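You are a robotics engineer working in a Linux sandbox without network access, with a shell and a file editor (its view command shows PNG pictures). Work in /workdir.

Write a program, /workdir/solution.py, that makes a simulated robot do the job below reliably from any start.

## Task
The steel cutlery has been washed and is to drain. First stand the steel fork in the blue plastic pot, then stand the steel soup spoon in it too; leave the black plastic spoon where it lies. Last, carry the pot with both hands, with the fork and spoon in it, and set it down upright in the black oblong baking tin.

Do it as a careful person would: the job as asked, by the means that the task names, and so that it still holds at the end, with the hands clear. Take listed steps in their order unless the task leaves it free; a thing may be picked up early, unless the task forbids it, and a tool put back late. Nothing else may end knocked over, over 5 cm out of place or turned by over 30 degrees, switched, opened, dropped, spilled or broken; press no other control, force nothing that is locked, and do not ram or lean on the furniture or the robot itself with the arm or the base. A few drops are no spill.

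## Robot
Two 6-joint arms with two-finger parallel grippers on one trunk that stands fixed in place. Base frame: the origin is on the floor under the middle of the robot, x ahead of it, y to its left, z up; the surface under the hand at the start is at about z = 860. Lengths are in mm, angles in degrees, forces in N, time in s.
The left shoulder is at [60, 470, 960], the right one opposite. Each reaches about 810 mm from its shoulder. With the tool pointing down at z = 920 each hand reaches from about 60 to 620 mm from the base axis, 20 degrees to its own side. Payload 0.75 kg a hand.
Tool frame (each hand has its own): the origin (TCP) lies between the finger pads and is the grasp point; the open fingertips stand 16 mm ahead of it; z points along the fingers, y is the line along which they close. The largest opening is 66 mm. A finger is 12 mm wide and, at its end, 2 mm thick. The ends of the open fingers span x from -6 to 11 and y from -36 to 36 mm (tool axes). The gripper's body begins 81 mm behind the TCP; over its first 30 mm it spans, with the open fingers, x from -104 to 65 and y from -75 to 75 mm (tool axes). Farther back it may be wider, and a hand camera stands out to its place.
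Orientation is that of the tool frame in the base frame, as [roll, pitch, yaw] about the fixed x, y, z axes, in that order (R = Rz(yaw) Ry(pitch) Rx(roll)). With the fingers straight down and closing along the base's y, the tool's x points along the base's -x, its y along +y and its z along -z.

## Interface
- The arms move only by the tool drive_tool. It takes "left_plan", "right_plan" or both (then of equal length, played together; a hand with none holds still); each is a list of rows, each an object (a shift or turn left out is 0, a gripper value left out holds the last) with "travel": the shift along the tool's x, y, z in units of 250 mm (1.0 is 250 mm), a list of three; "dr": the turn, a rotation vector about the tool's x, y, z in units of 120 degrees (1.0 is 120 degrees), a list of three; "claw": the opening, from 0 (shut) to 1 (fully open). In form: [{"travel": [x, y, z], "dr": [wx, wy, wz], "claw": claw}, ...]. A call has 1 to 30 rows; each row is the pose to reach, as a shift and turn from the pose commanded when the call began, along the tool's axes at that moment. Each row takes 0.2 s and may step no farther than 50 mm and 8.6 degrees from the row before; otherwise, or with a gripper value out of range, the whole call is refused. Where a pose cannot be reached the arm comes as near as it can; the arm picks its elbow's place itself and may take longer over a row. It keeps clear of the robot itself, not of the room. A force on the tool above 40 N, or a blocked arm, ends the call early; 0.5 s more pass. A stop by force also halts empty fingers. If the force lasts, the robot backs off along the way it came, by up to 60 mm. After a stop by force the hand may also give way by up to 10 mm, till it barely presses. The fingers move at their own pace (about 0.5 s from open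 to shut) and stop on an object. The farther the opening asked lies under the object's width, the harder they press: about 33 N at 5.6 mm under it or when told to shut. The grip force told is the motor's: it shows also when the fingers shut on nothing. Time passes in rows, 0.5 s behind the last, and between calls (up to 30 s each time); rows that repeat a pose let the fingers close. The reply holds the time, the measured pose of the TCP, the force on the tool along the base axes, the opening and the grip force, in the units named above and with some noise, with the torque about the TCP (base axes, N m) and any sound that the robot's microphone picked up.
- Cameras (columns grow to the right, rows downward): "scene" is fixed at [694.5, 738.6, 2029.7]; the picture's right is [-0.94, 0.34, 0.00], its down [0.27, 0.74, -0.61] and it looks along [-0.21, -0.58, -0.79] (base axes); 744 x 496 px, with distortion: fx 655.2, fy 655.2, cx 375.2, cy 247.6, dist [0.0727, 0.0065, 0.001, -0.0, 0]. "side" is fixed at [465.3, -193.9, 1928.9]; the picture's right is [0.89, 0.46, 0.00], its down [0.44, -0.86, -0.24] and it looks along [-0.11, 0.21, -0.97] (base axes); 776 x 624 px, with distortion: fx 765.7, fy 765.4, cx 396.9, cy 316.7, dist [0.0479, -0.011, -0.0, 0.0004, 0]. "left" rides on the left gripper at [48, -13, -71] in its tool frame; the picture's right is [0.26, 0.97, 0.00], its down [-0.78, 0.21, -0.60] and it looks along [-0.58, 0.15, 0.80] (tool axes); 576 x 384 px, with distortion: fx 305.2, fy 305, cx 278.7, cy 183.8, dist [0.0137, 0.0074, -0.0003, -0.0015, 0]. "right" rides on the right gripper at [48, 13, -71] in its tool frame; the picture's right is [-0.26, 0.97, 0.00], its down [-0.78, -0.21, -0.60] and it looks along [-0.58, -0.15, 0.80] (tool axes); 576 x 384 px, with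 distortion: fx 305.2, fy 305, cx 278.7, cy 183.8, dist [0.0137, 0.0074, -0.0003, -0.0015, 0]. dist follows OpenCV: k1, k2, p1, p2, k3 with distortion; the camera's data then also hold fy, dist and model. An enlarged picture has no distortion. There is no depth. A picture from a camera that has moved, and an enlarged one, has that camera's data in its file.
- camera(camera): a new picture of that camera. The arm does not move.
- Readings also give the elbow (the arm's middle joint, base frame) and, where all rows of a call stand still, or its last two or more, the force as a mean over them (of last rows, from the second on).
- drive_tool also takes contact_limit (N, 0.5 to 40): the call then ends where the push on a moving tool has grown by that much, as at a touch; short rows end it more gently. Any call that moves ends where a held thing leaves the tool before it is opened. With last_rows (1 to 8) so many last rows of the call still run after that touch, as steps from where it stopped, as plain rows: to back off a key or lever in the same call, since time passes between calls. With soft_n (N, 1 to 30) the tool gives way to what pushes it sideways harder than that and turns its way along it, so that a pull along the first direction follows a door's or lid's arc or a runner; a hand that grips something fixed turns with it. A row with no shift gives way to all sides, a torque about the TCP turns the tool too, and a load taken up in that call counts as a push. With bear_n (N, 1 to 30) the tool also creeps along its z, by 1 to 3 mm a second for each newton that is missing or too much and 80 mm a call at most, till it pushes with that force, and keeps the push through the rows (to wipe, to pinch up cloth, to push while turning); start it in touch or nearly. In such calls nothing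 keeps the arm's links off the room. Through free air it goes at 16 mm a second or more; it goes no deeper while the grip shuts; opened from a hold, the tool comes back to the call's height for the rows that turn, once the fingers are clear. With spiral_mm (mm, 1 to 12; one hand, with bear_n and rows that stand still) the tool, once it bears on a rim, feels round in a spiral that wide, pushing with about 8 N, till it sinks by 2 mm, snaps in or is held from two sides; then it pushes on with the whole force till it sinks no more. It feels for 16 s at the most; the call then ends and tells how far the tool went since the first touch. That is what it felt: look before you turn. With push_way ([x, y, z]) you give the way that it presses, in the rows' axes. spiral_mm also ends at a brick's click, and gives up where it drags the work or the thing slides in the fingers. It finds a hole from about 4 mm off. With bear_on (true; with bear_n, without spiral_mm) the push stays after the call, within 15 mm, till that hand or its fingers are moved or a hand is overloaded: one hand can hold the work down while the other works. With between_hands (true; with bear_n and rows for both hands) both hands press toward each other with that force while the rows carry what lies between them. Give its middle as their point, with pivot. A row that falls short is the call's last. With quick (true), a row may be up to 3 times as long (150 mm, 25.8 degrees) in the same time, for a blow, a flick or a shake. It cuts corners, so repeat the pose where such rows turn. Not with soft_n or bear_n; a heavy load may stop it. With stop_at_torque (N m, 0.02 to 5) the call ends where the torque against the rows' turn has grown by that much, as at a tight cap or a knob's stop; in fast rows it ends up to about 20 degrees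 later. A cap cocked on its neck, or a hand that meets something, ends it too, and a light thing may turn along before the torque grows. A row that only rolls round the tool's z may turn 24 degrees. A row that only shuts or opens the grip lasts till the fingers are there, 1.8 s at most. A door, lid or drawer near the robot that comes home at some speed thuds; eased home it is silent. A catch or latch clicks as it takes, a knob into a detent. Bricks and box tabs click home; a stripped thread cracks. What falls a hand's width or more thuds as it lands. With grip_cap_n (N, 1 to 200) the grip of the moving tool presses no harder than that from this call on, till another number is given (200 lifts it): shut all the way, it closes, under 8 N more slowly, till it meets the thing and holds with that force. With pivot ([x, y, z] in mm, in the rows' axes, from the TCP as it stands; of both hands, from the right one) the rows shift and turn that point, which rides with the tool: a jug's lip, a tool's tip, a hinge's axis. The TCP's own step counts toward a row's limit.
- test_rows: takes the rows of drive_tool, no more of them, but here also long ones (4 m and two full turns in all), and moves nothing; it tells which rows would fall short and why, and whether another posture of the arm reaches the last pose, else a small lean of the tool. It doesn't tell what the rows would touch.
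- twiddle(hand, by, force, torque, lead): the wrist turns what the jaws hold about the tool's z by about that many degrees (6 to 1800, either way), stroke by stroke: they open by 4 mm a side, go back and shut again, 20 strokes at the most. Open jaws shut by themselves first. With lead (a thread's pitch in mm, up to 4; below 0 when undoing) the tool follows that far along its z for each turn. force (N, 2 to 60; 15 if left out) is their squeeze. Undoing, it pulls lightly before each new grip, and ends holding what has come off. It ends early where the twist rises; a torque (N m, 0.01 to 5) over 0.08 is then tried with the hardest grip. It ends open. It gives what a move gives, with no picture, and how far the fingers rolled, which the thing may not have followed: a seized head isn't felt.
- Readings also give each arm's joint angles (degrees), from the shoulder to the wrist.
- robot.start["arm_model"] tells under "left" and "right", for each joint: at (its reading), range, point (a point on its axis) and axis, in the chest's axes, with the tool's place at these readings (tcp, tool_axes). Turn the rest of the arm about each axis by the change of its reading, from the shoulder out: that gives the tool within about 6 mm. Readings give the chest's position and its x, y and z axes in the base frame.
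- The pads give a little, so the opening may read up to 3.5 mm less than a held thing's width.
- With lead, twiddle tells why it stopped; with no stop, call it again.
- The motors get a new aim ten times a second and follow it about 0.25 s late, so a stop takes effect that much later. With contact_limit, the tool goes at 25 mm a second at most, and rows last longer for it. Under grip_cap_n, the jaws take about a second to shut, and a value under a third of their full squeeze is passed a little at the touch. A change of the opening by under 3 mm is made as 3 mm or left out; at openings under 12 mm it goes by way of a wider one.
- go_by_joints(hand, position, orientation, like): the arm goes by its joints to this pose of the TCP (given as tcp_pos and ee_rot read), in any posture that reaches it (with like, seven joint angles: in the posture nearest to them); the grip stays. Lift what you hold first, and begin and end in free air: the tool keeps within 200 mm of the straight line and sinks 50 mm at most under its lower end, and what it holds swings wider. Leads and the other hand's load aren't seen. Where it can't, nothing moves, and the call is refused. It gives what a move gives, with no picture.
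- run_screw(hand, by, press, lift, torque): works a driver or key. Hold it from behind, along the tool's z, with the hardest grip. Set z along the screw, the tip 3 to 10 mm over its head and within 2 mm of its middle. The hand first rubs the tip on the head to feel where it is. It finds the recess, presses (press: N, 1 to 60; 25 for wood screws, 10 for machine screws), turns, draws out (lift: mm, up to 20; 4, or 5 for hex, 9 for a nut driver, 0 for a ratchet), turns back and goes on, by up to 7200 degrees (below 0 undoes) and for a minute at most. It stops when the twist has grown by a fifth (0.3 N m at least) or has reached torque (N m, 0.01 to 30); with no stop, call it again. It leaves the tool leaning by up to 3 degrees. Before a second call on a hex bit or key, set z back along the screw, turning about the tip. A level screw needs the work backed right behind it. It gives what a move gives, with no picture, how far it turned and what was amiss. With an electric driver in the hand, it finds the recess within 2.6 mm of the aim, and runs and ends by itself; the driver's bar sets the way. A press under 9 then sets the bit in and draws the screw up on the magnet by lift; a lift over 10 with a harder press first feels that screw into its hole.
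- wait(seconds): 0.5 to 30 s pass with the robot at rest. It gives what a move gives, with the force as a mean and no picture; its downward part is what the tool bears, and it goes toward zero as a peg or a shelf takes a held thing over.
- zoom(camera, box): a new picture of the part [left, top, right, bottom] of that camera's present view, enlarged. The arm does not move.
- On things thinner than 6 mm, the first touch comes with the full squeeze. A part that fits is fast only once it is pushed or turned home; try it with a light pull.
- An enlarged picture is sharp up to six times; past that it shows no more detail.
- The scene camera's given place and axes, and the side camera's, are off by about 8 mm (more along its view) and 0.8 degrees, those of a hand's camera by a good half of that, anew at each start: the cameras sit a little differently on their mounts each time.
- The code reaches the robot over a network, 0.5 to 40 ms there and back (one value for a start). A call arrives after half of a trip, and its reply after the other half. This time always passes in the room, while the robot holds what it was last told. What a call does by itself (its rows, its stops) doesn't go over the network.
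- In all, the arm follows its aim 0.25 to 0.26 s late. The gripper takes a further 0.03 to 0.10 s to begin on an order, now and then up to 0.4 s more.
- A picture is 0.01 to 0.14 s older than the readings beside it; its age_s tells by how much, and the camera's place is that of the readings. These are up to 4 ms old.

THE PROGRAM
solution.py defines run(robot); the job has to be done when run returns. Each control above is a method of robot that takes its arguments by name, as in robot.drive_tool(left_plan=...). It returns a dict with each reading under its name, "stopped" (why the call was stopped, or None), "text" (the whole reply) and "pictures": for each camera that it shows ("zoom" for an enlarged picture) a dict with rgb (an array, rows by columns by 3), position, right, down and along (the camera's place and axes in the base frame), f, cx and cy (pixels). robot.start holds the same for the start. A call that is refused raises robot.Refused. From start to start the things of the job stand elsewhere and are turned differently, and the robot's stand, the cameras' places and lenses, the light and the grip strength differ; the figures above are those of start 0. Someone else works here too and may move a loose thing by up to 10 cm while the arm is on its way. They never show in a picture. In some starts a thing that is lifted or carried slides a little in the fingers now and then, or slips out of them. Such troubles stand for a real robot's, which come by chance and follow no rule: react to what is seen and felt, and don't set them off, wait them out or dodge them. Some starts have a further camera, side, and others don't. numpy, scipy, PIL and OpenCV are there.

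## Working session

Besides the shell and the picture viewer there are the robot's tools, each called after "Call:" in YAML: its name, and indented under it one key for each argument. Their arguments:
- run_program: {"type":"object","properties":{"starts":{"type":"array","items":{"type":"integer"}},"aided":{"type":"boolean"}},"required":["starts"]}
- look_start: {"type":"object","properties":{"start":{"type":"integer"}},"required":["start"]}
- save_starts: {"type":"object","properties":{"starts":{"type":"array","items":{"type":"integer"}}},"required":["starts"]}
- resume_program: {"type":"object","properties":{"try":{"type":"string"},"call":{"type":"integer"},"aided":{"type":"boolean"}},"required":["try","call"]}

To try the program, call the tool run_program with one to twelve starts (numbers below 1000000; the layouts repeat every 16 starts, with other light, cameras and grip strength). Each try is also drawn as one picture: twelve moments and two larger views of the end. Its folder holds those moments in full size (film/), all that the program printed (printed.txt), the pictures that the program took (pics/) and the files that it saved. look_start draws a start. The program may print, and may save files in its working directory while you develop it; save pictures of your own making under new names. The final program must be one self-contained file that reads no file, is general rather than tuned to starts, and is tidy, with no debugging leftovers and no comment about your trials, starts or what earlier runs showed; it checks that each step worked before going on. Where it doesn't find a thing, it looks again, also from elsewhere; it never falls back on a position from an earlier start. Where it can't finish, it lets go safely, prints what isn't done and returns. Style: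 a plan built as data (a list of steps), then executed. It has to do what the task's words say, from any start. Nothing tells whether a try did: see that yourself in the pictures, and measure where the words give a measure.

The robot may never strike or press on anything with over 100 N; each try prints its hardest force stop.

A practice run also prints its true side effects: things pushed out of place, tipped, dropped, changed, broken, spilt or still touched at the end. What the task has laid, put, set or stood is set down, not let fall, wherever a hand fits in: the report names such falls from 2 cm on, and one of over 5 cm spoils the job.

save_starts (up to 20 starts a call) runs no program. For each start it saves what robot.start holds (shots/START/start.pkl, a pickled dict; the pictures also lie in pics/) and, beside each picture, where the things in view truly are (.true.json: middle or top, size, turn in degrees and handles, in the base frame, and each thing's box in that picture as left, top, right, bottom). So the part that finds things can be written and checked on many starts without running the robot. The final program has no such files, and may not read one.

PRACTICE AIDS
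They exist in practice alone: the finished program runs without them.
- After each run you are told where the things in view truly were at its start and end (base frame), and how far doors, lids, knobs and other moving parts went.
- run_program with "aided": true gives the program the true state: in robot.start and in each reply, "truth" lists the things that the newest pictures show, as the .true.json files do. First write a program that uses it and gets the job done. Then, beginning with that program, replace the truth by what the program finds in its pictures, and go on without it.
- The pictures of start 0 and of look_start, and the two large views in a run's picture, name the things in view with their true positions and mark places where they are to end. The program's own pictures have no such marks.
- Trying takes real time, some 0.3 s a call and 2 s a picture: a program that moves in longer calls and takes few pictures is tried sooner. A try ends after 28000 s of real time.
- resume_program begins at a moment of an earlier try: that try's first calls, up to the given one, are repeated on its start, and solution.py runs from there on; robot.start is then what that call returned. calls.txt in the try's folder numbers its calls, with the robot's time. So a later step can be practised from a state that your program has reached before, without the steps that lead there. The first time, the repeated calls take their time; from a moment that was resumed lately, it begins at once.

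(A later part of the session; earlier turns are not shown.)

```bash
cd /workdir && sed -n 1,380p src/d_job.py
```

```text
# ---------------------------------------------------------------- looking round

PARK = (120.0, 330.0, 1075.0)                  # the left hand's place; the right one's mirrors it
WAIT = (300.0, 380.0, 1075.0)
LOOKOUTS = ((190.0, 200.0, 0.0), (190.0, 30.0, 0.0), (340.0, 120.0, 0.0), (200.0, 300.0, 35.0))   # x, y, heading
LOOKOUT_Z = 1150.0
CLEAR_Z = 1060.0


class Job:
    """What the robot knows of the state of its work."""

    def __init__(self, robot):
        self.rig = Rig(robot)
        self.room = Room()
        self.held = None           # the piece of cutlery in a hand
        self.carry = None          # the pot between both hands
        self.pot_let_go = False
        self.pot_in_tin = False
        self.vain_grasps = []      # those tried since a piece was last picked up

    def free_arms(self):
        return [arm for arm in self.rig.arms.values() if not self.carry and not self.load_of(arm)]

    def load_of(self, arm):
        return [self.held.points()] if self.held and self.held.arm is arm else []

    def rivals_of(self, kind):
        """The other pieces that may still lie on the counter."""
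        return [other for other in OUTLINES if other != kind and other not in self.room.standing]


def mirrored_pose(arm, x, y, z, heading, pitch=0.0):
    return Pose(np.array([x, -arm.side * y, z]), pointing(-arm.side * heading, pitch))


def park(job, arm):
    """Take a hand out of the fixed cameras' way; with a load, it stays over the counter."""
    goal = mirrored_pose(arm, *(WAIT if job.load_of(arm) else PARK), -67.0)
    if norm(arm.forward(arm.aim).at - goal.at) > 15.0:
        job.rig.rise(arm, CLEAR_Z)
        job.rig.travel(arm, goal, job.room, job.load_of(arm))
        job.rig.anchor(arm)


def viewpoints(job):
    """Views of the counter, one after another: the fixed cameras', then the free hands' from high up."""
    rig = job.rig
    rig.wide = {camera: rig.look(camera) for camera in rig.fixed_cameras}
    yield from rig.wide.items()
    for arm in job.free_arms():
        for x, y, heading in LOOKOUTS:
            rig.travel(arm, mirrored_pose(arm, x, y, LOOKOUT_Z, heading, 10.0), job.room, claw=1.0)
            yield arm.hand, rig.look(arm.hand)
        park(job, arm)


def sight(job, camera, view, kinds):
    """Where one view shows the pot, the tin and these pieces of cutlery."""
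    pot = find_pot(view)
    hidden = [pot.place(POT_BODY)] if pot else []
    seen = {"pot": pot, "tin": find_tin(view.without(hidden, 2))}
    for kind in kinds:
        for guess in piece_places(view.without(hidden, 2), kind, WORK_AREA):
            surround = guess.place(box_points((-35, 225), (-40, 40), (0, 0), pitch=300))
            close = (camera in job.rig.wide and job.rig.look_closely(camera, surround)) or view
            seen[kind] = recognise(close.without(hidden, 4), kind, guess, job.rivals_of(kind))
            if seen[kind]:
                break
    return {name: pose for name, pose in seen.items() if pose}


def survey(job, needed, sought=(), glanced=()):
    """Look from one viewpoint after another till the things needed and sought are found; those glanced for
    are only looked for meanwhile.  What is seen of the pot and the tin goes into job.room."""
    for arm in job.rig.arms.values():
        park(job, arm)
    found = {}
    for camera, view in viewpoints(job):
        kinds = [kind for kind in (*needed, *sought, *glanced) if kind in OUTLINES and kind not in found]
        seen = sight(job, camera, view, kinds)
        shift = found["pot"].at - seen["pot"].at if "pot" in found and "pot" in seen else np.zeros(3)
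        found = {name: pose.shifted(shift) for name, pose in seen.items()} | found
        job.room.pot, job.room.tin = found.get("pot", job.room.pot), found.get("tin", job.room.tin)
        if all(name in found for name in (*needed, *sought)):
            break
    for arm in job.rig.arms.values():
        park(job, arm)
    missing = [name for name in needed if name not in found]
    if missing:
        raise Setback("cannot find the " + " or the ".join(missing))
    return found


def check_pot_has_stayed(job):
    """Raise a Setback if a fixed camera shows blue near the pot where the survey had none."""
    for camera, before in job.rig.wide.items():
        near = before.silhouette(job.room.pot.place(POT_BODY * [3.6, 3.6, 1.0])) > 0
        known = cv2.dilate(is_blue(before.rgb).astype(np.uint8), np.ones((9, 9), np.uint8)) > 0
        fresh = is_blue(job.rig.look(camera).rgb) & near & ~known
        if fresh.sum() > 0.08 * before.silhouette(job.room.pot.place(POT_BODY)).sum():
            raise Setback("the pot has been moved")


def penalty(value, wanted, scale):
    """A cost that grows quickly as a value falls short of what is wanted."""
    return (np.maximum(wanted - value, 0.0) / scale) ** 2


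def cramp(arm, poses):
    """A cost for coming near the joints' limits; infinite beyond them."""
    leeway = arm.leeway(poses)
    return penalty(leeway, 12.0, 7.0) if leeway > 3.0 else np.inf


def overreach(stretch):
    """A cost for a long reach, where the joints' friction reads as a large force."""
    return np.where(stretch < 590.0, penalty(520.0, stretch, 26.0), np.inf)


def strain(arm, poses):
    return cramp(arm, poses) + overreach(max(arm.stretch(pose) for pose in poses))


def cheapest(options):
    """Of pairs of a cost and a choice, the one that costs least; the choice is None if none can be done."""
    cost, choice = min(options, key=lambda option: option[0], default=(np.inf, None))
    return cost, choice if np.isfinite(cost) else None


def swept(poses, points):
    """Where points on the tool pass on the straight ways from pose to pose."""
    return np.vstack([begin.toward(end, share).place(points) for begin, end in zip(poses, poses[1:])
                      for share in (0.25, 0.5, 0.75, 1.0)])


# ---------------------------------------------------------------- picking up the cutlery

PICK_GAP = 36.0
TOUCH_GAP = 27.0
HANDLE_GAPS = (2.0, 19.0)                      # what the opening reads with a handle between the fingers
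FINGER_END = np.array([3.1, 0.0, FINGERTIP])


@dataclass
class Grasp:
    """A pinch across a lying handle, with the piece's head in the hand camera's view."""
    arm: Arm
    along: float         # from the end of the handle
    pitch: float
    skew: float = 0.0    # for where the wrist cannot turn all the way; the pads then turn the piece
    slant: float = 1.0   # 1 to come from behind the handle, which shows its end better; 0 to come straight down

    def in_hand(self, piece):
        return replace(self, skew=0.0).tool(piece).inverse().then(piece)

    def tool(self, piece, height=0.0, back=0.0):
        axes = pointing(piece.heading + self.skew, self.pitch)
        corner = 5.3 * abs(np.sin(np.radians(self.pitch)))
        end = piece.place([self.along, 0, 0]) - level(piece.heading) * back + UP * (height + corner - PIECE_TOP)
        return Pose(end - axes @ FINGER_END, axes)

    def lookout(self, piece, height, pitch, slant):
        """A pose from which the whole piece is seen, swung toward the shoulder where the arm is too short."""
        back = slant * (30.0 + height * (0.3 + np.tan(np.radians(pitch))))
        tool = replace(self, pitch=pitch).tool(piece, height, back)
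        point = piece.place([self.along, 0, 0])
        hinge = level(heading_of(self.arm.shoulder - point) + 90.0)
        poses = [Pose(point, turn(*hinge * angle)).then(tool.shifted(-point)) for angle in range(0, 31, 5)]
        return next((pose for pose in poses if self.arm.stretch(pose) < 530.0), poses[-1])

    def approach(self, piece):
        """The poses of the three looks on the way down, and that of the pinch."""
        return [self.lookout(piece, 150.0, 0.0, 1.0), self.lookout(piece, 45.0, min(self.pitch, 10.0), self.slant),
                self.tool(piece, 18.0), self.tool(piece)]


@dataclass
class Held:
    kind: str
    arm: Arm
    came_from: Pose
    in_hand: Pose

    def points(self):
        return self.in_hand.place(box_points((0, PIECE_LENGTH), (-15, 15), (0, 0), pitch=20))


def choose_grasp(arms, piece, room, vain, clutter=np.zeros((0, 2))):
    """The grasp that keeps best clear of other things, lets the hand go on into the pot and is unlike vain ones."""
    options, hand = [], hand_points(PICK_GAP)
    for arm, along, pitch, skew, slant in product(arms, range(28, 57, 7), range(-20, 41, 10), (0, -11, 11), (1, 0)):
        grasp = Grasp(arm, along, pitch, skew, slant)
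        beside = outside(np.abs(clutter[:, 0] - along) - 7.0, np.abs(clutter[:, 1]) - PICK_GAP / 2 - 5.0)
        cost = abs(along - 42) / 20 + abs(pitch - 10) / 15 + penalty(pitch, 0, 15) + abs(skew) / 4 + (1 - slant) / 2
        cost += sum((other.arm is arm) * 15 / (15 + abs(other.pitch - pitch)) for other in vain)
        options.append((cost + penalty(beside.min(initial=99.0), 7.0, 7.0), grasp))
    least, best = np.inf, None
    for cost, grasp in sorted(options, key=lambda option: option[0]):
        if cost >= least:
            break
        poses = grasp.approach(piece)
        cost += strain(grasp.arm, poses)
        if cost < least:
            clearance = room.clearance(swept(poses, hand)).min()
            cost += penalty(clearance, 24.0, 7.5) if clearance > 3.0 else np.inf
        if cost < least:
            cost += choose_heading(grasp.arm, grasp.in_hand(piece), room)[0]
        least, best = cheapest([(least, best), (cost, grasp)])
    if not best:
        raise Setback("no hand can get at the handle")
    return best


def lying(piece, along):
    """A fitted piece laid level about the place where it is to be gripped."""
    return Pose(piece.place([along, 0, 0]), turn(0, 0, piece.heading)).then(Pose(np.array([-along, 0.0, 0.0])))


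def is_about_at(piece, expected):
    return norm(middle_of(piece) - middle_of(expected)) < 60.0 and abs(wrapped(piece.heading - expected.heading)) < 15.0


def home_in(job, kind):
    """Bring a hand just over a piece's handle, looking again at each height."""
    rig, vain = job.rig, list(job.vain_grasps)
    expected = survey(job, ("pot", kind))[kind]
    grasp = choose_grasp(rig.arms.values(), expected, job.room, vain)
    job.vain_grasps.append(grasp)
    arm = grasp.arm
    rig.travel(arm, grasp.approach(expected)[0], job.room, claw=1.0)
    view = rig.look(arm.hand)
    places = piece_places(view, kind, area_round(middle_of(expected), 170.0))
    pieces = (recognise(view, kind, guess, job.rivals_of(kind)) for guess in places)
    piece = next((piece for piece in pieces if piece and is_about_at(piece, expected)), None)
    if not piece:
        raise Setback(f"the {kind} is not where it was seen")
    piece = lying(piece, grasp.along)
    grasp = choose_grasp([arm], piece, job.room.shifted(piece.at - expected.at), vain, clutter_beside(view, piece))
    for stage, spread in ((1, (15, 15, 8, 2, 3, 5)), (2, (2, 8, 2, 2, 3, 3))):
        check_pot_has_stayed(job)
        rig.settle({arm: grasp.approach(piece)[stage]}, claw=PICK_GAP / FULL_GAP)
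        view = rig.look(arm.hand)
        fits = [fit_piece(view, kind, piece.then(Pose(np.array([x, y, 0.0]))), spread)
                for x, y in product((0.0, -spread[0], spread[0]), (0.0, -10.0, 10.0))]
        piece = best_of(fits, seen=0.4, support=0.68)
        if not piece:
            raise Setback(f"the {kind} is no longer under the hand")
        piece = lying(piece, grasp.along)
    return grasp, piece


def pick_up(job, kind):
    rig = job.rig
    grasp, piece = home_in(job, kind)
    arm = grasp.arm
    missing = arm.forward(arm.aim).at - arm.pose.at
    rig.move({arm: grasp.tool(piece, 8.0).shifted(missing)}, step=5.0, claw=TOUCH_GAP / FULL_GAP)
    if not rig.lower_to_touch([arm], 30.0):
        raise Setback("the fingers did not find the counter")
    rig.hover(arm, 0.6)
    job.held = Held(kind, arm, arm.pose.then(grasp.in_hand(piece)), grasp.in_hand(piece))
    rig.grip([arm], 0.0)
    check_grip(job)
    job.vain_grasps.clear()
    rig.move({arm: arm.forward(arm.aim).shifted(70.0 * UP)}, step=12.0)
    check_grip(job)


def check_grip(job):
    """Raise a Setback if the fingers have shut on nothing.  A piece lost over the pot may stand in it."""
    held, arm = job.held, job.held.arm
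    if arm.gap > HANDLE_GAPS[1]:
        job.rig.grip([arm], 0.0)
    if arm.gap < HANDLE_GAPS[0]:
        job.held = None
        head = arm.pose.then(held.in_hand).place([PIECE_LENGTH, 0, 0])
        if norm((head - job.room.pot.at)[:2]) < 2.0 * POT_RADIUS and arm.pose.at[2] > COUNTER_Z + POT_HEIGHT:
            job.rig.rise(arm, LOOKOUT_Z, step=12.0)
            note_standing(job, held.kind, heading_of(arm.pose.axes[:, 2]), sought=[held.kind])
        raise Setback(f"the {held.kind} is not in the hand")


def lay_down(job):
    """Put the piece that is held back where it came from."""
    rig, held, arm = job.rig, job.held, job.held.arm
    tool = held.came_from.then(held.in_hand.inverse())
    rig.rise(arm, CLEAR_Z)
    rig.travel(arm, tool.shifted(150.0 * UP), job.room, [held.points()])
    rig.settle({arm: tool.shifted(25.0 * UP)})
    rig.lower_to_touch([arm], 45.0)
    rig.grip([arm], PICK_GAP / FULL_GAP)
    job.held = None


# ---------------------------------------------------------------- standing the cutlery in the pot

SEATS = ((16.0, 0.0), (20.0, -24.0))           # for the first and second piece: its lean, and its tip's place


def insertion(in_hand, pot, heading, count):
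    """Tool poses that put a piece head first into the pot, leaning toward the heading, away from the hand:
    with its tip over the pot's mouth, within it, and on its floor."""
    lean, seat = SEATS[count]
    axes = turn(0, 0, heading + 180.0) @ turn(0, 90.0 - lean, 0)
    places = ((-2.0, POT_HEIGHT + 22.0), (0.25 * seat - 2.0, POT_HEIGHT - 25.0), (seat, POT_FLOOR))
    tips = [pot.at + level(heading) * ahead + UP * height for ahead, height in places]
    return [Pose(tip - axes[:, 0] * PIECE_LENGTH, axes).then(in_hand.inverse()) for tip in tips]


def choose_heading(arm, in_hand, room):
    """The cost and heading of the best insertion.  The handles are to lean one way, clear of the hands."""
    wished = next(iter(room.standing.values()), 0.0)
    options, points = [], hand_points(PICK_GAP)
    for heading in range(-90, 91, 15):
        poses = insertion(in_hand, room.pot, heading, len(room.standing))
        cost = abs(wrapped(heading - wished)) / 25 + strain(arm, poses)
        if np.isfinite(cost):
            hand = poses[-1].place(points)
            clearance = min(replace(room, standing={}).clearance(hand).min(), hand[:, 2].min() - COUNTER_Z)
            options.append((cost + penalty(clearance, 16.0, 5.0), heading))
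    return cheapest(options)


def look_at_load(job):
    """A view from the hand that holds a piece, from which the piece's place in the fingers is renewed."""
    held, arm = job.held, job.held.arm
    check_grip(job)
    view = job.rig.look(arm.hand)
    pinch = held.in_hand.inverse().place(FINGER_END) * [1, 0, 0]
    fits = [fit_piece(view, held.kind, arm.pose.then(held.in_hand).then(Pose(np.array([slide, 0.0, 0.0]))),
                      (8, 1, 1, 3, 5, 2), (5, 3, 2, 1.5), pinch) for slide in (0.0, -12.0, 12.0)]
    piece = best_of(fits, seen=0.25, support=0.55)
    if piece:
        held.in_hand = arm.pose.inverse().then(piece)
    return view.without([arm.pose.then(held.in_hand).place(part) for part in PIECE_PARTS[held.kind]], 4)


def upright_about(pot, height):
    """A fitted pot stood upright about the point of its axis at this height."""
    return Pose(pot.place([0, 0, height]) - UP * height)


def pot_lookout(job, view, mouth, heading):
    """A pose near the one over the pot's mouth from which the camera sees the pot past the fingers."""
    arm = job.held.arm
    body = np.vstack([job.held.points(), hand_points(arm.gap)])
    marks = job.room.pot.place(np.vstack([ring(POT_RADIUS + 28.0, POT_HEIGHT, 48), POT_BODY[::4]]))
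    options = []
    for dip, back, aside, up in product(range(0, 76, 15), range(0, 151, 50), range(-120, 121, 30), (25, 60)):
        shift = level(heading + 90.0) * aside - level(heading) * back + UP * up
        pose = Pose(mouth.at + shift, mouth.axes @ turn(0, -dip, 0))
        seen = sample(view.clear, view.project(arm.pose.then(pose.inverse()).place(marks))[None]).mean()
        if seen > 0.25:
            cost = norm(shift) / 800 + dip / 400 + strain(arm, [pose, pose.toward(mouth, 0.5), mouth]) / 20
            options.append((cost - min(seen, 0.7), pose))
    for cost, pose in sorted(options, key=lambda option: option[0]):
        clearances = (job.room.clearance(points).min() for points in
                      (pose.place(body), swept([pose, pose.toward(mouth, 0.7)], body)))
        if np.isfinite(cost) and all(gap > least for gap, least in zip(clearances, (25.0, 12.0))):
            return pose
    return mouth.shifted(40.0 * UP - 30.0 * level(heading))


def check_pot_is_at(job, view, pot):
    """Raise a Setback, with the hand drawn up and the pot found anew, unless the view shows the pot there."""
    if pot is None or pot_mismatch(view, pot) > 0.3:
        job.rig.rise(job.held.arm, LOOKOUT_Z + 20.0, step=12.0)
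        survey(job, ("pot",))
        raise Setback("the pot is not under the hand")


def note_standing(job, kind, heading, **looks):
    """Count a piece that has left the hand at the pot as standing in it, unless it is seen lying."""
    job.room.standing[kind] = heading
    if kind in survey(job, ("pot",), **looks):
        del job.room.standing[kind]
        raise Setback(f"the {kind} lies beside the pot")
```

```bash
cd /workdir && sed -n 380,700p src/d_job.py; cat src/z_dev.py; cat build.sh tr.sh
```

```text
        raise Setback(f"the {kind} lies beside the pot")


def stand_in_pot(job, kind):
    rig, held, arm, count = job.rig, job.held, job.held.arm, len(job.room.standing)
    rig.grip([arm], 0.0)
    check_grip(job)
    head_z = arm.pose.then(held.in_hand).place([PIECE_LENGTH, 0, 0])[2]
    rig.rise(arm, max(CLEAR_Z, arm.pose.at[2] + COUNTER_Z + POT_HEIGHT + 30.0 - head_z))
    view = look_at_load(job)
    heading = choose_heading(arm, held.in_hand, job.room)[1]
    if heading is None:
        lay_down(job)
        raise Setback(f"the pot is out of reach with this grip on the {kind}")
    mouth = insertion(held.in_hand, job.room.pot, heading, count)[0]
    rig.travel(arm, pot_lookout(job, view, mouth, heading), job.room, [held.points()])
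    view = look_at_load(job)
    pot = pot_near(view, job.room.pot)
    check_pot_is_at(job, view, pot)
    pot = upright_about(pot, POT_HEIGHT)
    for stage, step in ((0, 20.0), (1, 10.0)):
        rig.settle({arm: insertion(held.in_hand, pot, heading, count)[stage]}, step=step, within=4.0)
        view = look_at_load(job)
        pot = upright_about(pot_by_rim(view, pot) or pot, POT_HEIGHT)
        check_pot_is_at(job, view, pot)
    missing = arm.forward(arm.aim).at - arm.pose.at
    rig.move({arm: insertion(held.in_hand, pot, heading, count)[2].shifted(missing + 12.0 * UP)}, step=10.0)
    check_grip(job)
    rig.lower_to_touch([arm], 42.0)
    check_pot_is_at(job, look_at_load(job), pot)
    rig.grip([arm], PICK_GAP / FULL_GAP)
    job.held, job.room.standing[kind] = None, heading
    rig.move({arm: arm.forward(arm.aim).shifted(45.0 * UP - 40.0 * level(heading))}, step=12.0, claw=1.0)
    rig.move({arm: arm.forward(arm.aim).shifted(70.0 * UP)})
    note_standing(job, kind, heading, glanced=[kind])


# ---------------------------------------------------------------- carrying the pot

GRIP_HEIGHT = 84.0
GRIP_PITCH = 65.0
GRIP_REACH = 33.5          # how far from the pot's axis a hand's open fingertips meet its wall
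GRIP_GAP = 62.0
SQUEEZE = 6.5
LIFT = TIN_HEIGHT + 25.0
STAND_OFF = 70.0
SPOT_RANGE = np.array([82.0, 54.0])            # how far from the tin's middle the pot may be set down


def cradle(pot, heading, back=0.0):
    """The tool pose in which both open fingertips touch the pot's wall, or stand so far back from it."""
    axes = pointing(heading, GRIP_PITCH)
    return pot.then(Pose(UP * GRIP_HEIGHT - level(heading) * (GRIP_REACH + back) - axes @ FINGER_END, axes))


@dataclass
class Carry:
    """The pot pressed between the fingertips of the two hands."""
    headings: dict       # from where each hand presses, in the pot's axes
    aims: dict           # the tool poses aimed at, in the pot's axes
    stood: dict          # the standing pot as each hand's camera showed it
    tins: dict           # the tin as each fixed camera showed it
    origin: Pose         # where the pot was taken, by the fixed cameras
    pot: Pose            # where it is meant to be, by the fixed cameras
    offset: np.ndarray   # from a place by the fixed cameras to the same place by the arms' readings

    @property
    def across(self):
        """The way from the left hand to the right one."""
        left, right = self.headings.values()
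        return self.pot.axes @ level(heading_of(level(left) - level(right)))

    def goals(self):
        return {arm: self.pot.shifted(self.offset).then(aim) for arm, aim in self.aims.items()}

    def trim(self, arm, shift):
        self.aims[arm] = self.aims[arm].shifted(np.clip(shift, -7.0, 7.0) @ self.pot.axes)

    def squeeze(self, force):
        for arm in self.headings:
            arm.push = -arm.side * force * self.across

    def relax(self):
        """Let the aims follow the hands where the pot holds them apart, so that only the squeeze bears on it."""
        left, right = (arm.pose.at - goal.at for arm, goal in self.goals().items())
        for arm in self.headings:
            self.trim(arm, 0.35 * arm.side * (right - left) * [1, 1, 0])


def choose_spot(headings, pot, tin):
    """The cost and pose of the best spot in the tin: as near its middle as both arms reach with ease.
    The pot may be turned on the way, which lets the farther arm reach straighter."""
    grid = np.array(list(product(np.linspace(-1, 1, 9), np.linspace(-1, 1, 7))))
    places = tin.place(np.pad(grid * SPOT_RANGE, ((0, 0), (0, 1)))) * [1, 1, 0] + UP * COUNTER_Z
    begin, options = on_counter(*pot.at[:2], pot.heading), []
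    for twist in (-30.0, -15.0, 0.0, 15.0, 30.0):
        costs = norm(grid) ** 2 + abs(twist) / 40
        for arm, heading in headings.items():
            tool = cradle(Pose(LIFT * UP), heading + twist)
            costs += overreach(arm.stretch(Pose(tool.at + places, tool.axes)))
        spot = Pose(places[costs.argmin()], turn(0, 0, twist))
        way = [begin.toward(spot, share).shifted(LIFT * UP) for share in np.linspace(0, 1, 6)] + [spot]
        cramps = (cramp(arm, [cradle(pose, heading) for pose in way] + [cradle(spot, heading, 40.0)])
                  for arm, heading in headings.items())
        options.append((costs.min() + sum(cramps), spot))
    return cheapest(options)


def choose_headings(rig, room):
    """From where each hand is to come at the pot: as nearly opposite as the arms' reach allows."""
    options = []
    for left, right in product(range(-110, -39, 10), range(40, 111, 10)):
        headings = dict(zip(rig.arms.values(), (left, right)))
        cost = ((180 - right + left) / 36) ** 2 if 130 <= right - left <= 180 else np.inf
        for arm, heading in headings.items():
            back = cradle(room.pot, heading, STAND_OFF)
            cost += strain(arm, [back.shifted(110.0 * UP), back.shifted(55.0 * UP), back, cradle(room.pot, heading)])
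        if np.isfinite(cost):
            options.append((cost + choose_spot(headings, room.pot, room.tin)[0], headings))
    headings = cheapest(options)[1]
    if not headings:
        raise Setback("the two hands cannot reach both the pot and the tin")
    return headings


def pot_in_cradle(rig, arm, back=0.0):
    """The pot as a hand's camera shows it at the fingertips, or so far before them; or None."""
    view, expected = rig.look(arm.hand), arm.pose.then(cradle(Pose(np.zeros(3)), 0.0, back).inverse())
    fits = [fit_outline(view, expected.shifted(UP * z), body_border(POT_BODY), pot_edge, (5, 5, 8, 8, 8, 0.01),
                        (12, 8, 5, 3, 2, 1.5), (0, 0, GRIP_HEIGHT)) for z in (0.0, -12.0)]
    return best_of(fits, seen=0.25, support=0.55)


def take_pot(job, _):
    rig = job.rig
    survey(job, ("pot", "tin"))
    headings = choose_headings(rig, job.room)
    pots = dict.fromkeys(headings, job.room.pot)
    for arm, heading in headings.items():
        rig.travel(arm, cradle(pots[arm], heading, STAND_OFF).shifted(110.0 * UP), job.room, claw=1.0)
    for back in (STAND_OFF, 30.0):
        check_pot_has_stayed(job)
        rig.settle({arm: cradle(pots[arm], heading, back) for arm, heading in headings.items()})
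        for arm in headings:
            pot = pot_near(rig.look(arm.hand), pots[arm])
            if not pot:
                raise Setback(f"the pot is not before the {arm.hand} hand")
            pots[arm] = upright_about(pot, GRIP_HEIGHT)
    rig.settle({arm: cradle(pots[arm], heading, 8.0) for arm, heading in headings.items()}, step=8.0)
    stood = {arm: pot_in_cradle(rig, arm, 8.0) for arm in headings}
    if not all(stood.values()):
        back_away(rig, headings)
        raise Setback("the pot is not between the hands")
    tins = {camera: find_tin(view.without([job.room.pot.place(POT_BODY)], 4)) for camera, view in rig.wide.items()}
    origin, middle = on_counter(*job.room.pot.at[:2]), np.mean([pot.at for pot in pots.values()], 0)
    aims = {arm: arm.forward(arm.aim).shifted(level(heading) * 8.0 - middle) for arm, heading in headings.items()}
    job.carry = carry = Carry(headings, aims, stood, tins, origin, origin, middle - origin.at)
    for share in (0.0, 0.5, 1.0, 1.0):
        carry.squeeze(share * SQUEEZE)
        rig.move(carry.goals(), step=3.0)
        carry.relax()
    rig.grip(headings, GRIP_GAP / FULL_GAP)


def back_away(rig, headings):
    for arm in headings:
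        arm.push = np.zeros(3)
    rig.grip(headings, 1.0)
    rig.move({arm: arm.forward(arm.aim).shifted(8.0 * UP - 45.0 * level(heading_of(arm.pose.axes[:, 2])))
              for arm in headings}, step=8.0)


def let_go_of_pot(job):
    carry, job.carry, job.pot_let_go = job.carry, None, True
    job.room.pot = on_counter(*carry.pot.at[:2])
    back_away(job.rig, carry.headings)


def steady_pot(job):
    """Look at the pot from both hands, and trim their aims so that it hangs upright where it is meant to."""
    carry = job.carry
    pots = {arm: pot for arm in carry.headings if (pot := pot_in_cradle(job.rig, arm))}
    if not pots:
        let_go_of_pot(job)
        raise Setback("the pot is no longer between the hands")
    leans = [pot.axes[:, 2] - carry.pot.axes @ carry.stood[arm].axes[:, 2] for arm, pot in pots.items()]
    moves = [pot.place(UP * GRIP_HEIGHT) - carry.stood[arm].place(UP * GRIP_HEIGHT) for arm, pot in pots.items()]
    miss = carry.pot.at - carry.origin.at - np.mean(moves, 0)
    lean = np.mean(leans, 0) @ carry.across
    carry.relax()
    for arm in carry.headings:
        carry.trim(arm, 0.5 * miss + 0.6 * arm.side * GRIP_REACH * lean * UP)


def shift_pot(job, goal, stride):
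    """Carry the pot to a pose in short moves."""
    carry, begin = job.carry, job.carry.pot
    count = int(max(norm(goal.at - begin.at) / stride, abs(goal.heading - begin.heading) / 6.0)) + 1
    for share in np.linspace(0, 1, count + 1)[1:]:
        carry.pot = begin.toward(goal, share)
        carry.squeeze(SQUEEZE)
        job.rig.move(carry.goals(), step=stride / 3, hold=0)
        steady_pot(job)


def raised(pot, height):
    return on_counter(*pot.at[:2], pot.heading, height)


def check_tin_has_stayed(job):
    """Raise a Setback, with its new place noted, if a fixed camera shows the tin elsewhere past the arms."""
    carry = job.carry
    for camera, before in carry.tins.items():
        view = job.rig.look(camera).without([carry.pot.place(POT_BODY)], 6)
        tin = before and (best_of([fit_tin(view, before, (8, 4, 3))], seen=0.25, support=0.82) or find_tin(view))
        if tin:
            twist = wrapped(2 * (tin.heading - before.heading)) / 2
            if norm(tin.at - before.at) < 12.0 and abs(twist) < 6.0:
                return
            job.room.tin = Pose(job.room.tin.at + tin.at - before.at, turn(0, 0, job.room.tin.heading + twist))
            carry.tins = {camera: tin}
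            raise Setback("the tin has been moved")


def set_pot_down(job):
    carry = job.carry
    shift_pot(job, raised(carry.pot, min(carry.pot.at[2] - COUNTER_Z, 15.0)), 12.0)
    try:
        job.rig.lower_to_touch(carry.headings, 36.0)
    finally:
        let_go_of_pot(job)


def put_pot_back(job):
    shift_pot(job, raised(job.carry.pot, LIFT), 12.0)
    shift_pot(job, raised(job.carry.origin, LIFT), 28.0)
    set_pot_down(job)


def carry_pot(job, _):
    carry = job.carry
    spot = choose_spot(carry.headings, carry.pot, job.room.tin)[1]
    if not spot:
        put_pot_back(job)
        raise Setback("the tin is out of reach with this hold on the pot")
    if norm((spot.at - carry.pot.at)[:2]) > 1.0:
        shift_pot(job, raised(carry.pot, LIFT), 12.0)
        shift_pot(job, raised(spot, LIFT), 28.0)
    for height in (TIN_HEIGHT + 3.0, 15.0):
        check_tin_has_stayed(job)
        shift_pot(job, raised(spot, height), 12.0)
    check_tin_has_stayed(job)
    set_pot_down(job)


def look_over(job, _):
    found = survey(job, ("pot", "tin"))
    place = found["tin"].inverse().place(found["pot"].at)
    job.pot_in_tin = job.pot_let_go = bool(np.all(np.abs(place[:2]) < TIN_HALF - 30.0))
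    if not job.pot_in_tin:
        raise Setback("it stands elsewhere")


# ---------------------------------------------------------------- the plan

def is_taken_up(job, kind):
    return kind in job.room.standing or bool(job.held and job.held.kind == kind)


@dataclass(frozen=True)
class Step:
    says: str
    act: Callable
    thing: str
    done: Callable
    tries: int = 8


PLAN = [
    Step("pick up the fork", pick_up, "fork", is_taken_up),
    Step("stand the fork in the pot", stand_in_pot, "fork", lambda job, kind: kind in job.room.standing),
    Step("pick up the spoon", pick_up, "spoon", is_taken_up),
    Step("stand the spoon in the pot", stand_in_pot, "spoon", lambda job, kind: kind in job.room.standing),
    Step("take the pot in both hands", take_pot, "pot", lambda job, _: job.pot_let_go or job.carry is not None),
    Step("set the pot down in the tin", carry_pot, "pot", lambda job, _: job.pot_let_go),
    Step("see the pot stand in the tin", look_over, "pot", lambda job, _: job.pot_in_tin),
]


def steps_left(job):
    return [step for step in PLAN if not step.done(job, step.thing)]


def attempt(job, says, act, *arguments):
    try:
        act(job, *arguments)
    except (Setback, job.rig.robot.Refused) as setback:
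        print(f"Could not {says}: {setback}.")
        job.rig.fixed_cameras.reverse()


def run(robot):
    """Always go on with the first step whose result does not hold, so that what was lost is done again."""
    job, tries = Job(robot), Counter()
    while steps_left(job):
        step = steps_left(job)[0]
        tries[step] += 1
        if tries[step] > step.tries:
            break
        attempt(job, step.says, step.act, step.thing)
    undone = "; ".join(step.says for step in steps_left(job))
    if job.held:
        attempt(job, f"lay the {job.held.kind} down", lay_down)
    for says, act in (("put the pot back", put_pot_back), ("set the pot down", set_pot_down)):
        if job.carry:
            attempt(job, says, act)
    for arm in job.free_arms():
        attempt(job, f"take the {arm.hand} hand away", park, arm)
    print(f"Not done: {undone}." if undone else "The pot stands in the tin with the fork and the spoon in it.")


# ================================================================ DEV ONLY
import pickle as _pickle, traceback as _tb, sys as _sys
np.set_printoptions(precision=1, suppress=True, linewidth=200)
_real_run = run
_N = [0]
_LOG = open('trace.txt', 'w')
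_print = print
def print(*a, **k):
    k.pop('file', None); _print(*a, file=_LOG, flush=True, **k)
    t = ' '.join(str(x) for x in a)
    if t.startswith(('Could not', 'Not done', 'The pot stands', 'STOP', 'SOUND', 'RESULT', 'Traceback')): _print(f'[{_N[0]}]', t[:1500] if t.startswith('Trace') else t[:230])
def _fmt(v):
    if isinstance(v, Pose): return f"<{v.at} h{v.heading:.0f} t{v.tilt:.1f}>"
    if isinstance(v, Fit): return f"Fit({_fmt(v.pose)} seen {v.seen:.2f} sup {v.support:.2f})"
    if isinstance(v, Grasp): return f"Grasp({v.arm.hand} s{v.along} a{v.pitch})"
    if isinstance(v, Arm): return v.hand
    if isinstance(v, dict): return '{' + ', '.join(f"{_fmt(k)}: {_fmt(x)}" for k, x in v.items()) + '}'
    if isinstance(v, (tuple, list)): return '(' + ', '.join(_fmt(x) for x in v) + ')'
    if isinstance(v, float): return f"{v:.2f}"
    return str(v)[:60]
def _trace(name):
    f = globals()[name]
    def g(*a, **k):
        r = f(*a, **k)
        extra = ''
        if name == 'best_of':
            extra = _sys._getframe(1).f_code.co_name + ' ' + ' '.join(f"{x.seen:.2f}/{x.support:.2f}" for x in a[0])
        print(f"   [{_N[0]}] {name} {extra} {[x for x in a if isinstance(x, str)]} -> {_fmt(r)}")
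        return r
    globals()[name] = g
for _n in ('best_of', 'recognise', 'survey', 'choose_grasp', 'choose_headings', 'pot_mismatch', 'pot_lookout', 'pot_by_rim', 'find_pot'): _trace(_n)
_send = Rig.send
def _send2(self, rows, options):
    try: _send(self, rows, options)
    finally:
        f = _sys._getframe(2)
        names = []
        while f and f.f_code.co_name != 'attempt': names.append(f.f_code.co_name); f = f.f_back
        for arm in rows[0]:
            r = self.robot.last; aim = arm.forward(arm.aim)
            print(f"[{_N[0]}] t={r['time']} {'<'.join(names[:3])} {arm.hand[0]} n={len(rows)} p={arm.pose.at} d={arm.pose.at - aim.at} dR={turn_of(arm.pose.axes @ aim.axes.T)} F={r[arm.hand + '_contact_force']} gap={arm.gap} g={r[arm.hand + '_gripper_force']}" + (' ' + str(r.get('sound')) if r.get('sound') else ''))
Rig.send = _send2
_steady = steady_pot
def steady_pot(job):
    c = job.carry; before = {a: p.at.copy() for a, p in c.aims.items()}
    _steady(job)
    print(f"   [{_N[0]}] steady meant={c.pot.at} h{c.pot.heading:.0f} trims", [(p.at - before[a]) @ c.pot.axes.T for a, p in c.aims.items()])
_attempt = attempt
def attempt(job, says, act, *a):
    print('==', says); _attempt(job, says, act, *a)
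class _Proxy:
    def __init__(s, robot): s.r = robot; s.start = robot.start; s.Refused = robot.Refused; s.log = []; s.last = robot.start; s.truth = {}
    def __getattr__(s, name):
        def call(**k):
            _N[0] += 1
            try: r = getattr(s.r, name)(**k)
            except s.Refused as e:
                s.log.append((name, k, str(e))); raise
            s.log.append((name, k, r)); s.last = r
            if r.get('stopped'): print('STOP', r['text'][:400].replace('\n', ' | '))
            if 'heard' in r['text'] or 'sound' in r['text']: print('SOUND', [l for l in r['text'].split('\n') if 'heard' in l or 'sound' in l])
            if name in ('camera', 'zoom'):
                for t in r.get('truth') or []:
                    if t['name'] not in ('fork', 'soup spoon', 'salad spoon', 'cutlery pot', 'pie tin'): continue
                    v = (t.get('centre'), t.get('yaw'), t.get('tilt'))
                    if s.truth.get(t['name']) != v:
                        s.truth[t['name']] = v; print(f"      TRUTH [{_N[0]}] {t['name']} {v} {t.get('foot_top_z')}")
            return r
        return call
def run(robot):
    p = _Proxy(robot)
    try: _real_run(p)
    except Exception: print(_tb.format_exc())
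    if getattr(robot, 'replay', False) is not True:
        import io
        def slim(r):
            if not isinstance(r, dict) or not r.get('pictures'): return r
            return {**r, 'pictures': {c: {**q, 'rgb': cv2.imencode('.png', np.asarray(q['rgb']))[1] if False else None} for c, q in r['pictures'].items()}}
        _pickle.dump((slim(p.start), [(n, k, slim(r)) for n, k, r in p.log]), open('log.pkl', 'wb'))
#!/bin/bash
cd /workdir
if [ "$1" = final ]; then cat src/a_head.py src/b_vision.py src/c_arm.py src/d_job.py > solution.py
else cat src/a_head.py src/b_vision.py src/c_arm.py src/d_job.py src/z_dev.py > solution.py; fi
python3 -m py_compile solution.py && wc -l solution.py
#!/bin/bash
# tr.sh run from to : the trace between two call numbers
python3 - "$@" <<'P'
import sys,re
run,a,b=sys.argv[1],int(sys.argv[2]),int(sys.argv[3]); skip=sys.argv[4] if len(sys.argv)>4 else 'lower_to_touch|hover'; n=0
for l in open(f'/workdir/runs/{run}/trace.txt'):
    m=re.search(r'\[(\d+)\] ',l[:22])
    if m: n=int(m.group(1))
    if a<=n<=b and not re.search(skip,l): print(re.sub(r' dR=\[.*?\]','',re.sub(r' +',' ',l.rstrip()))[:190])
P
```

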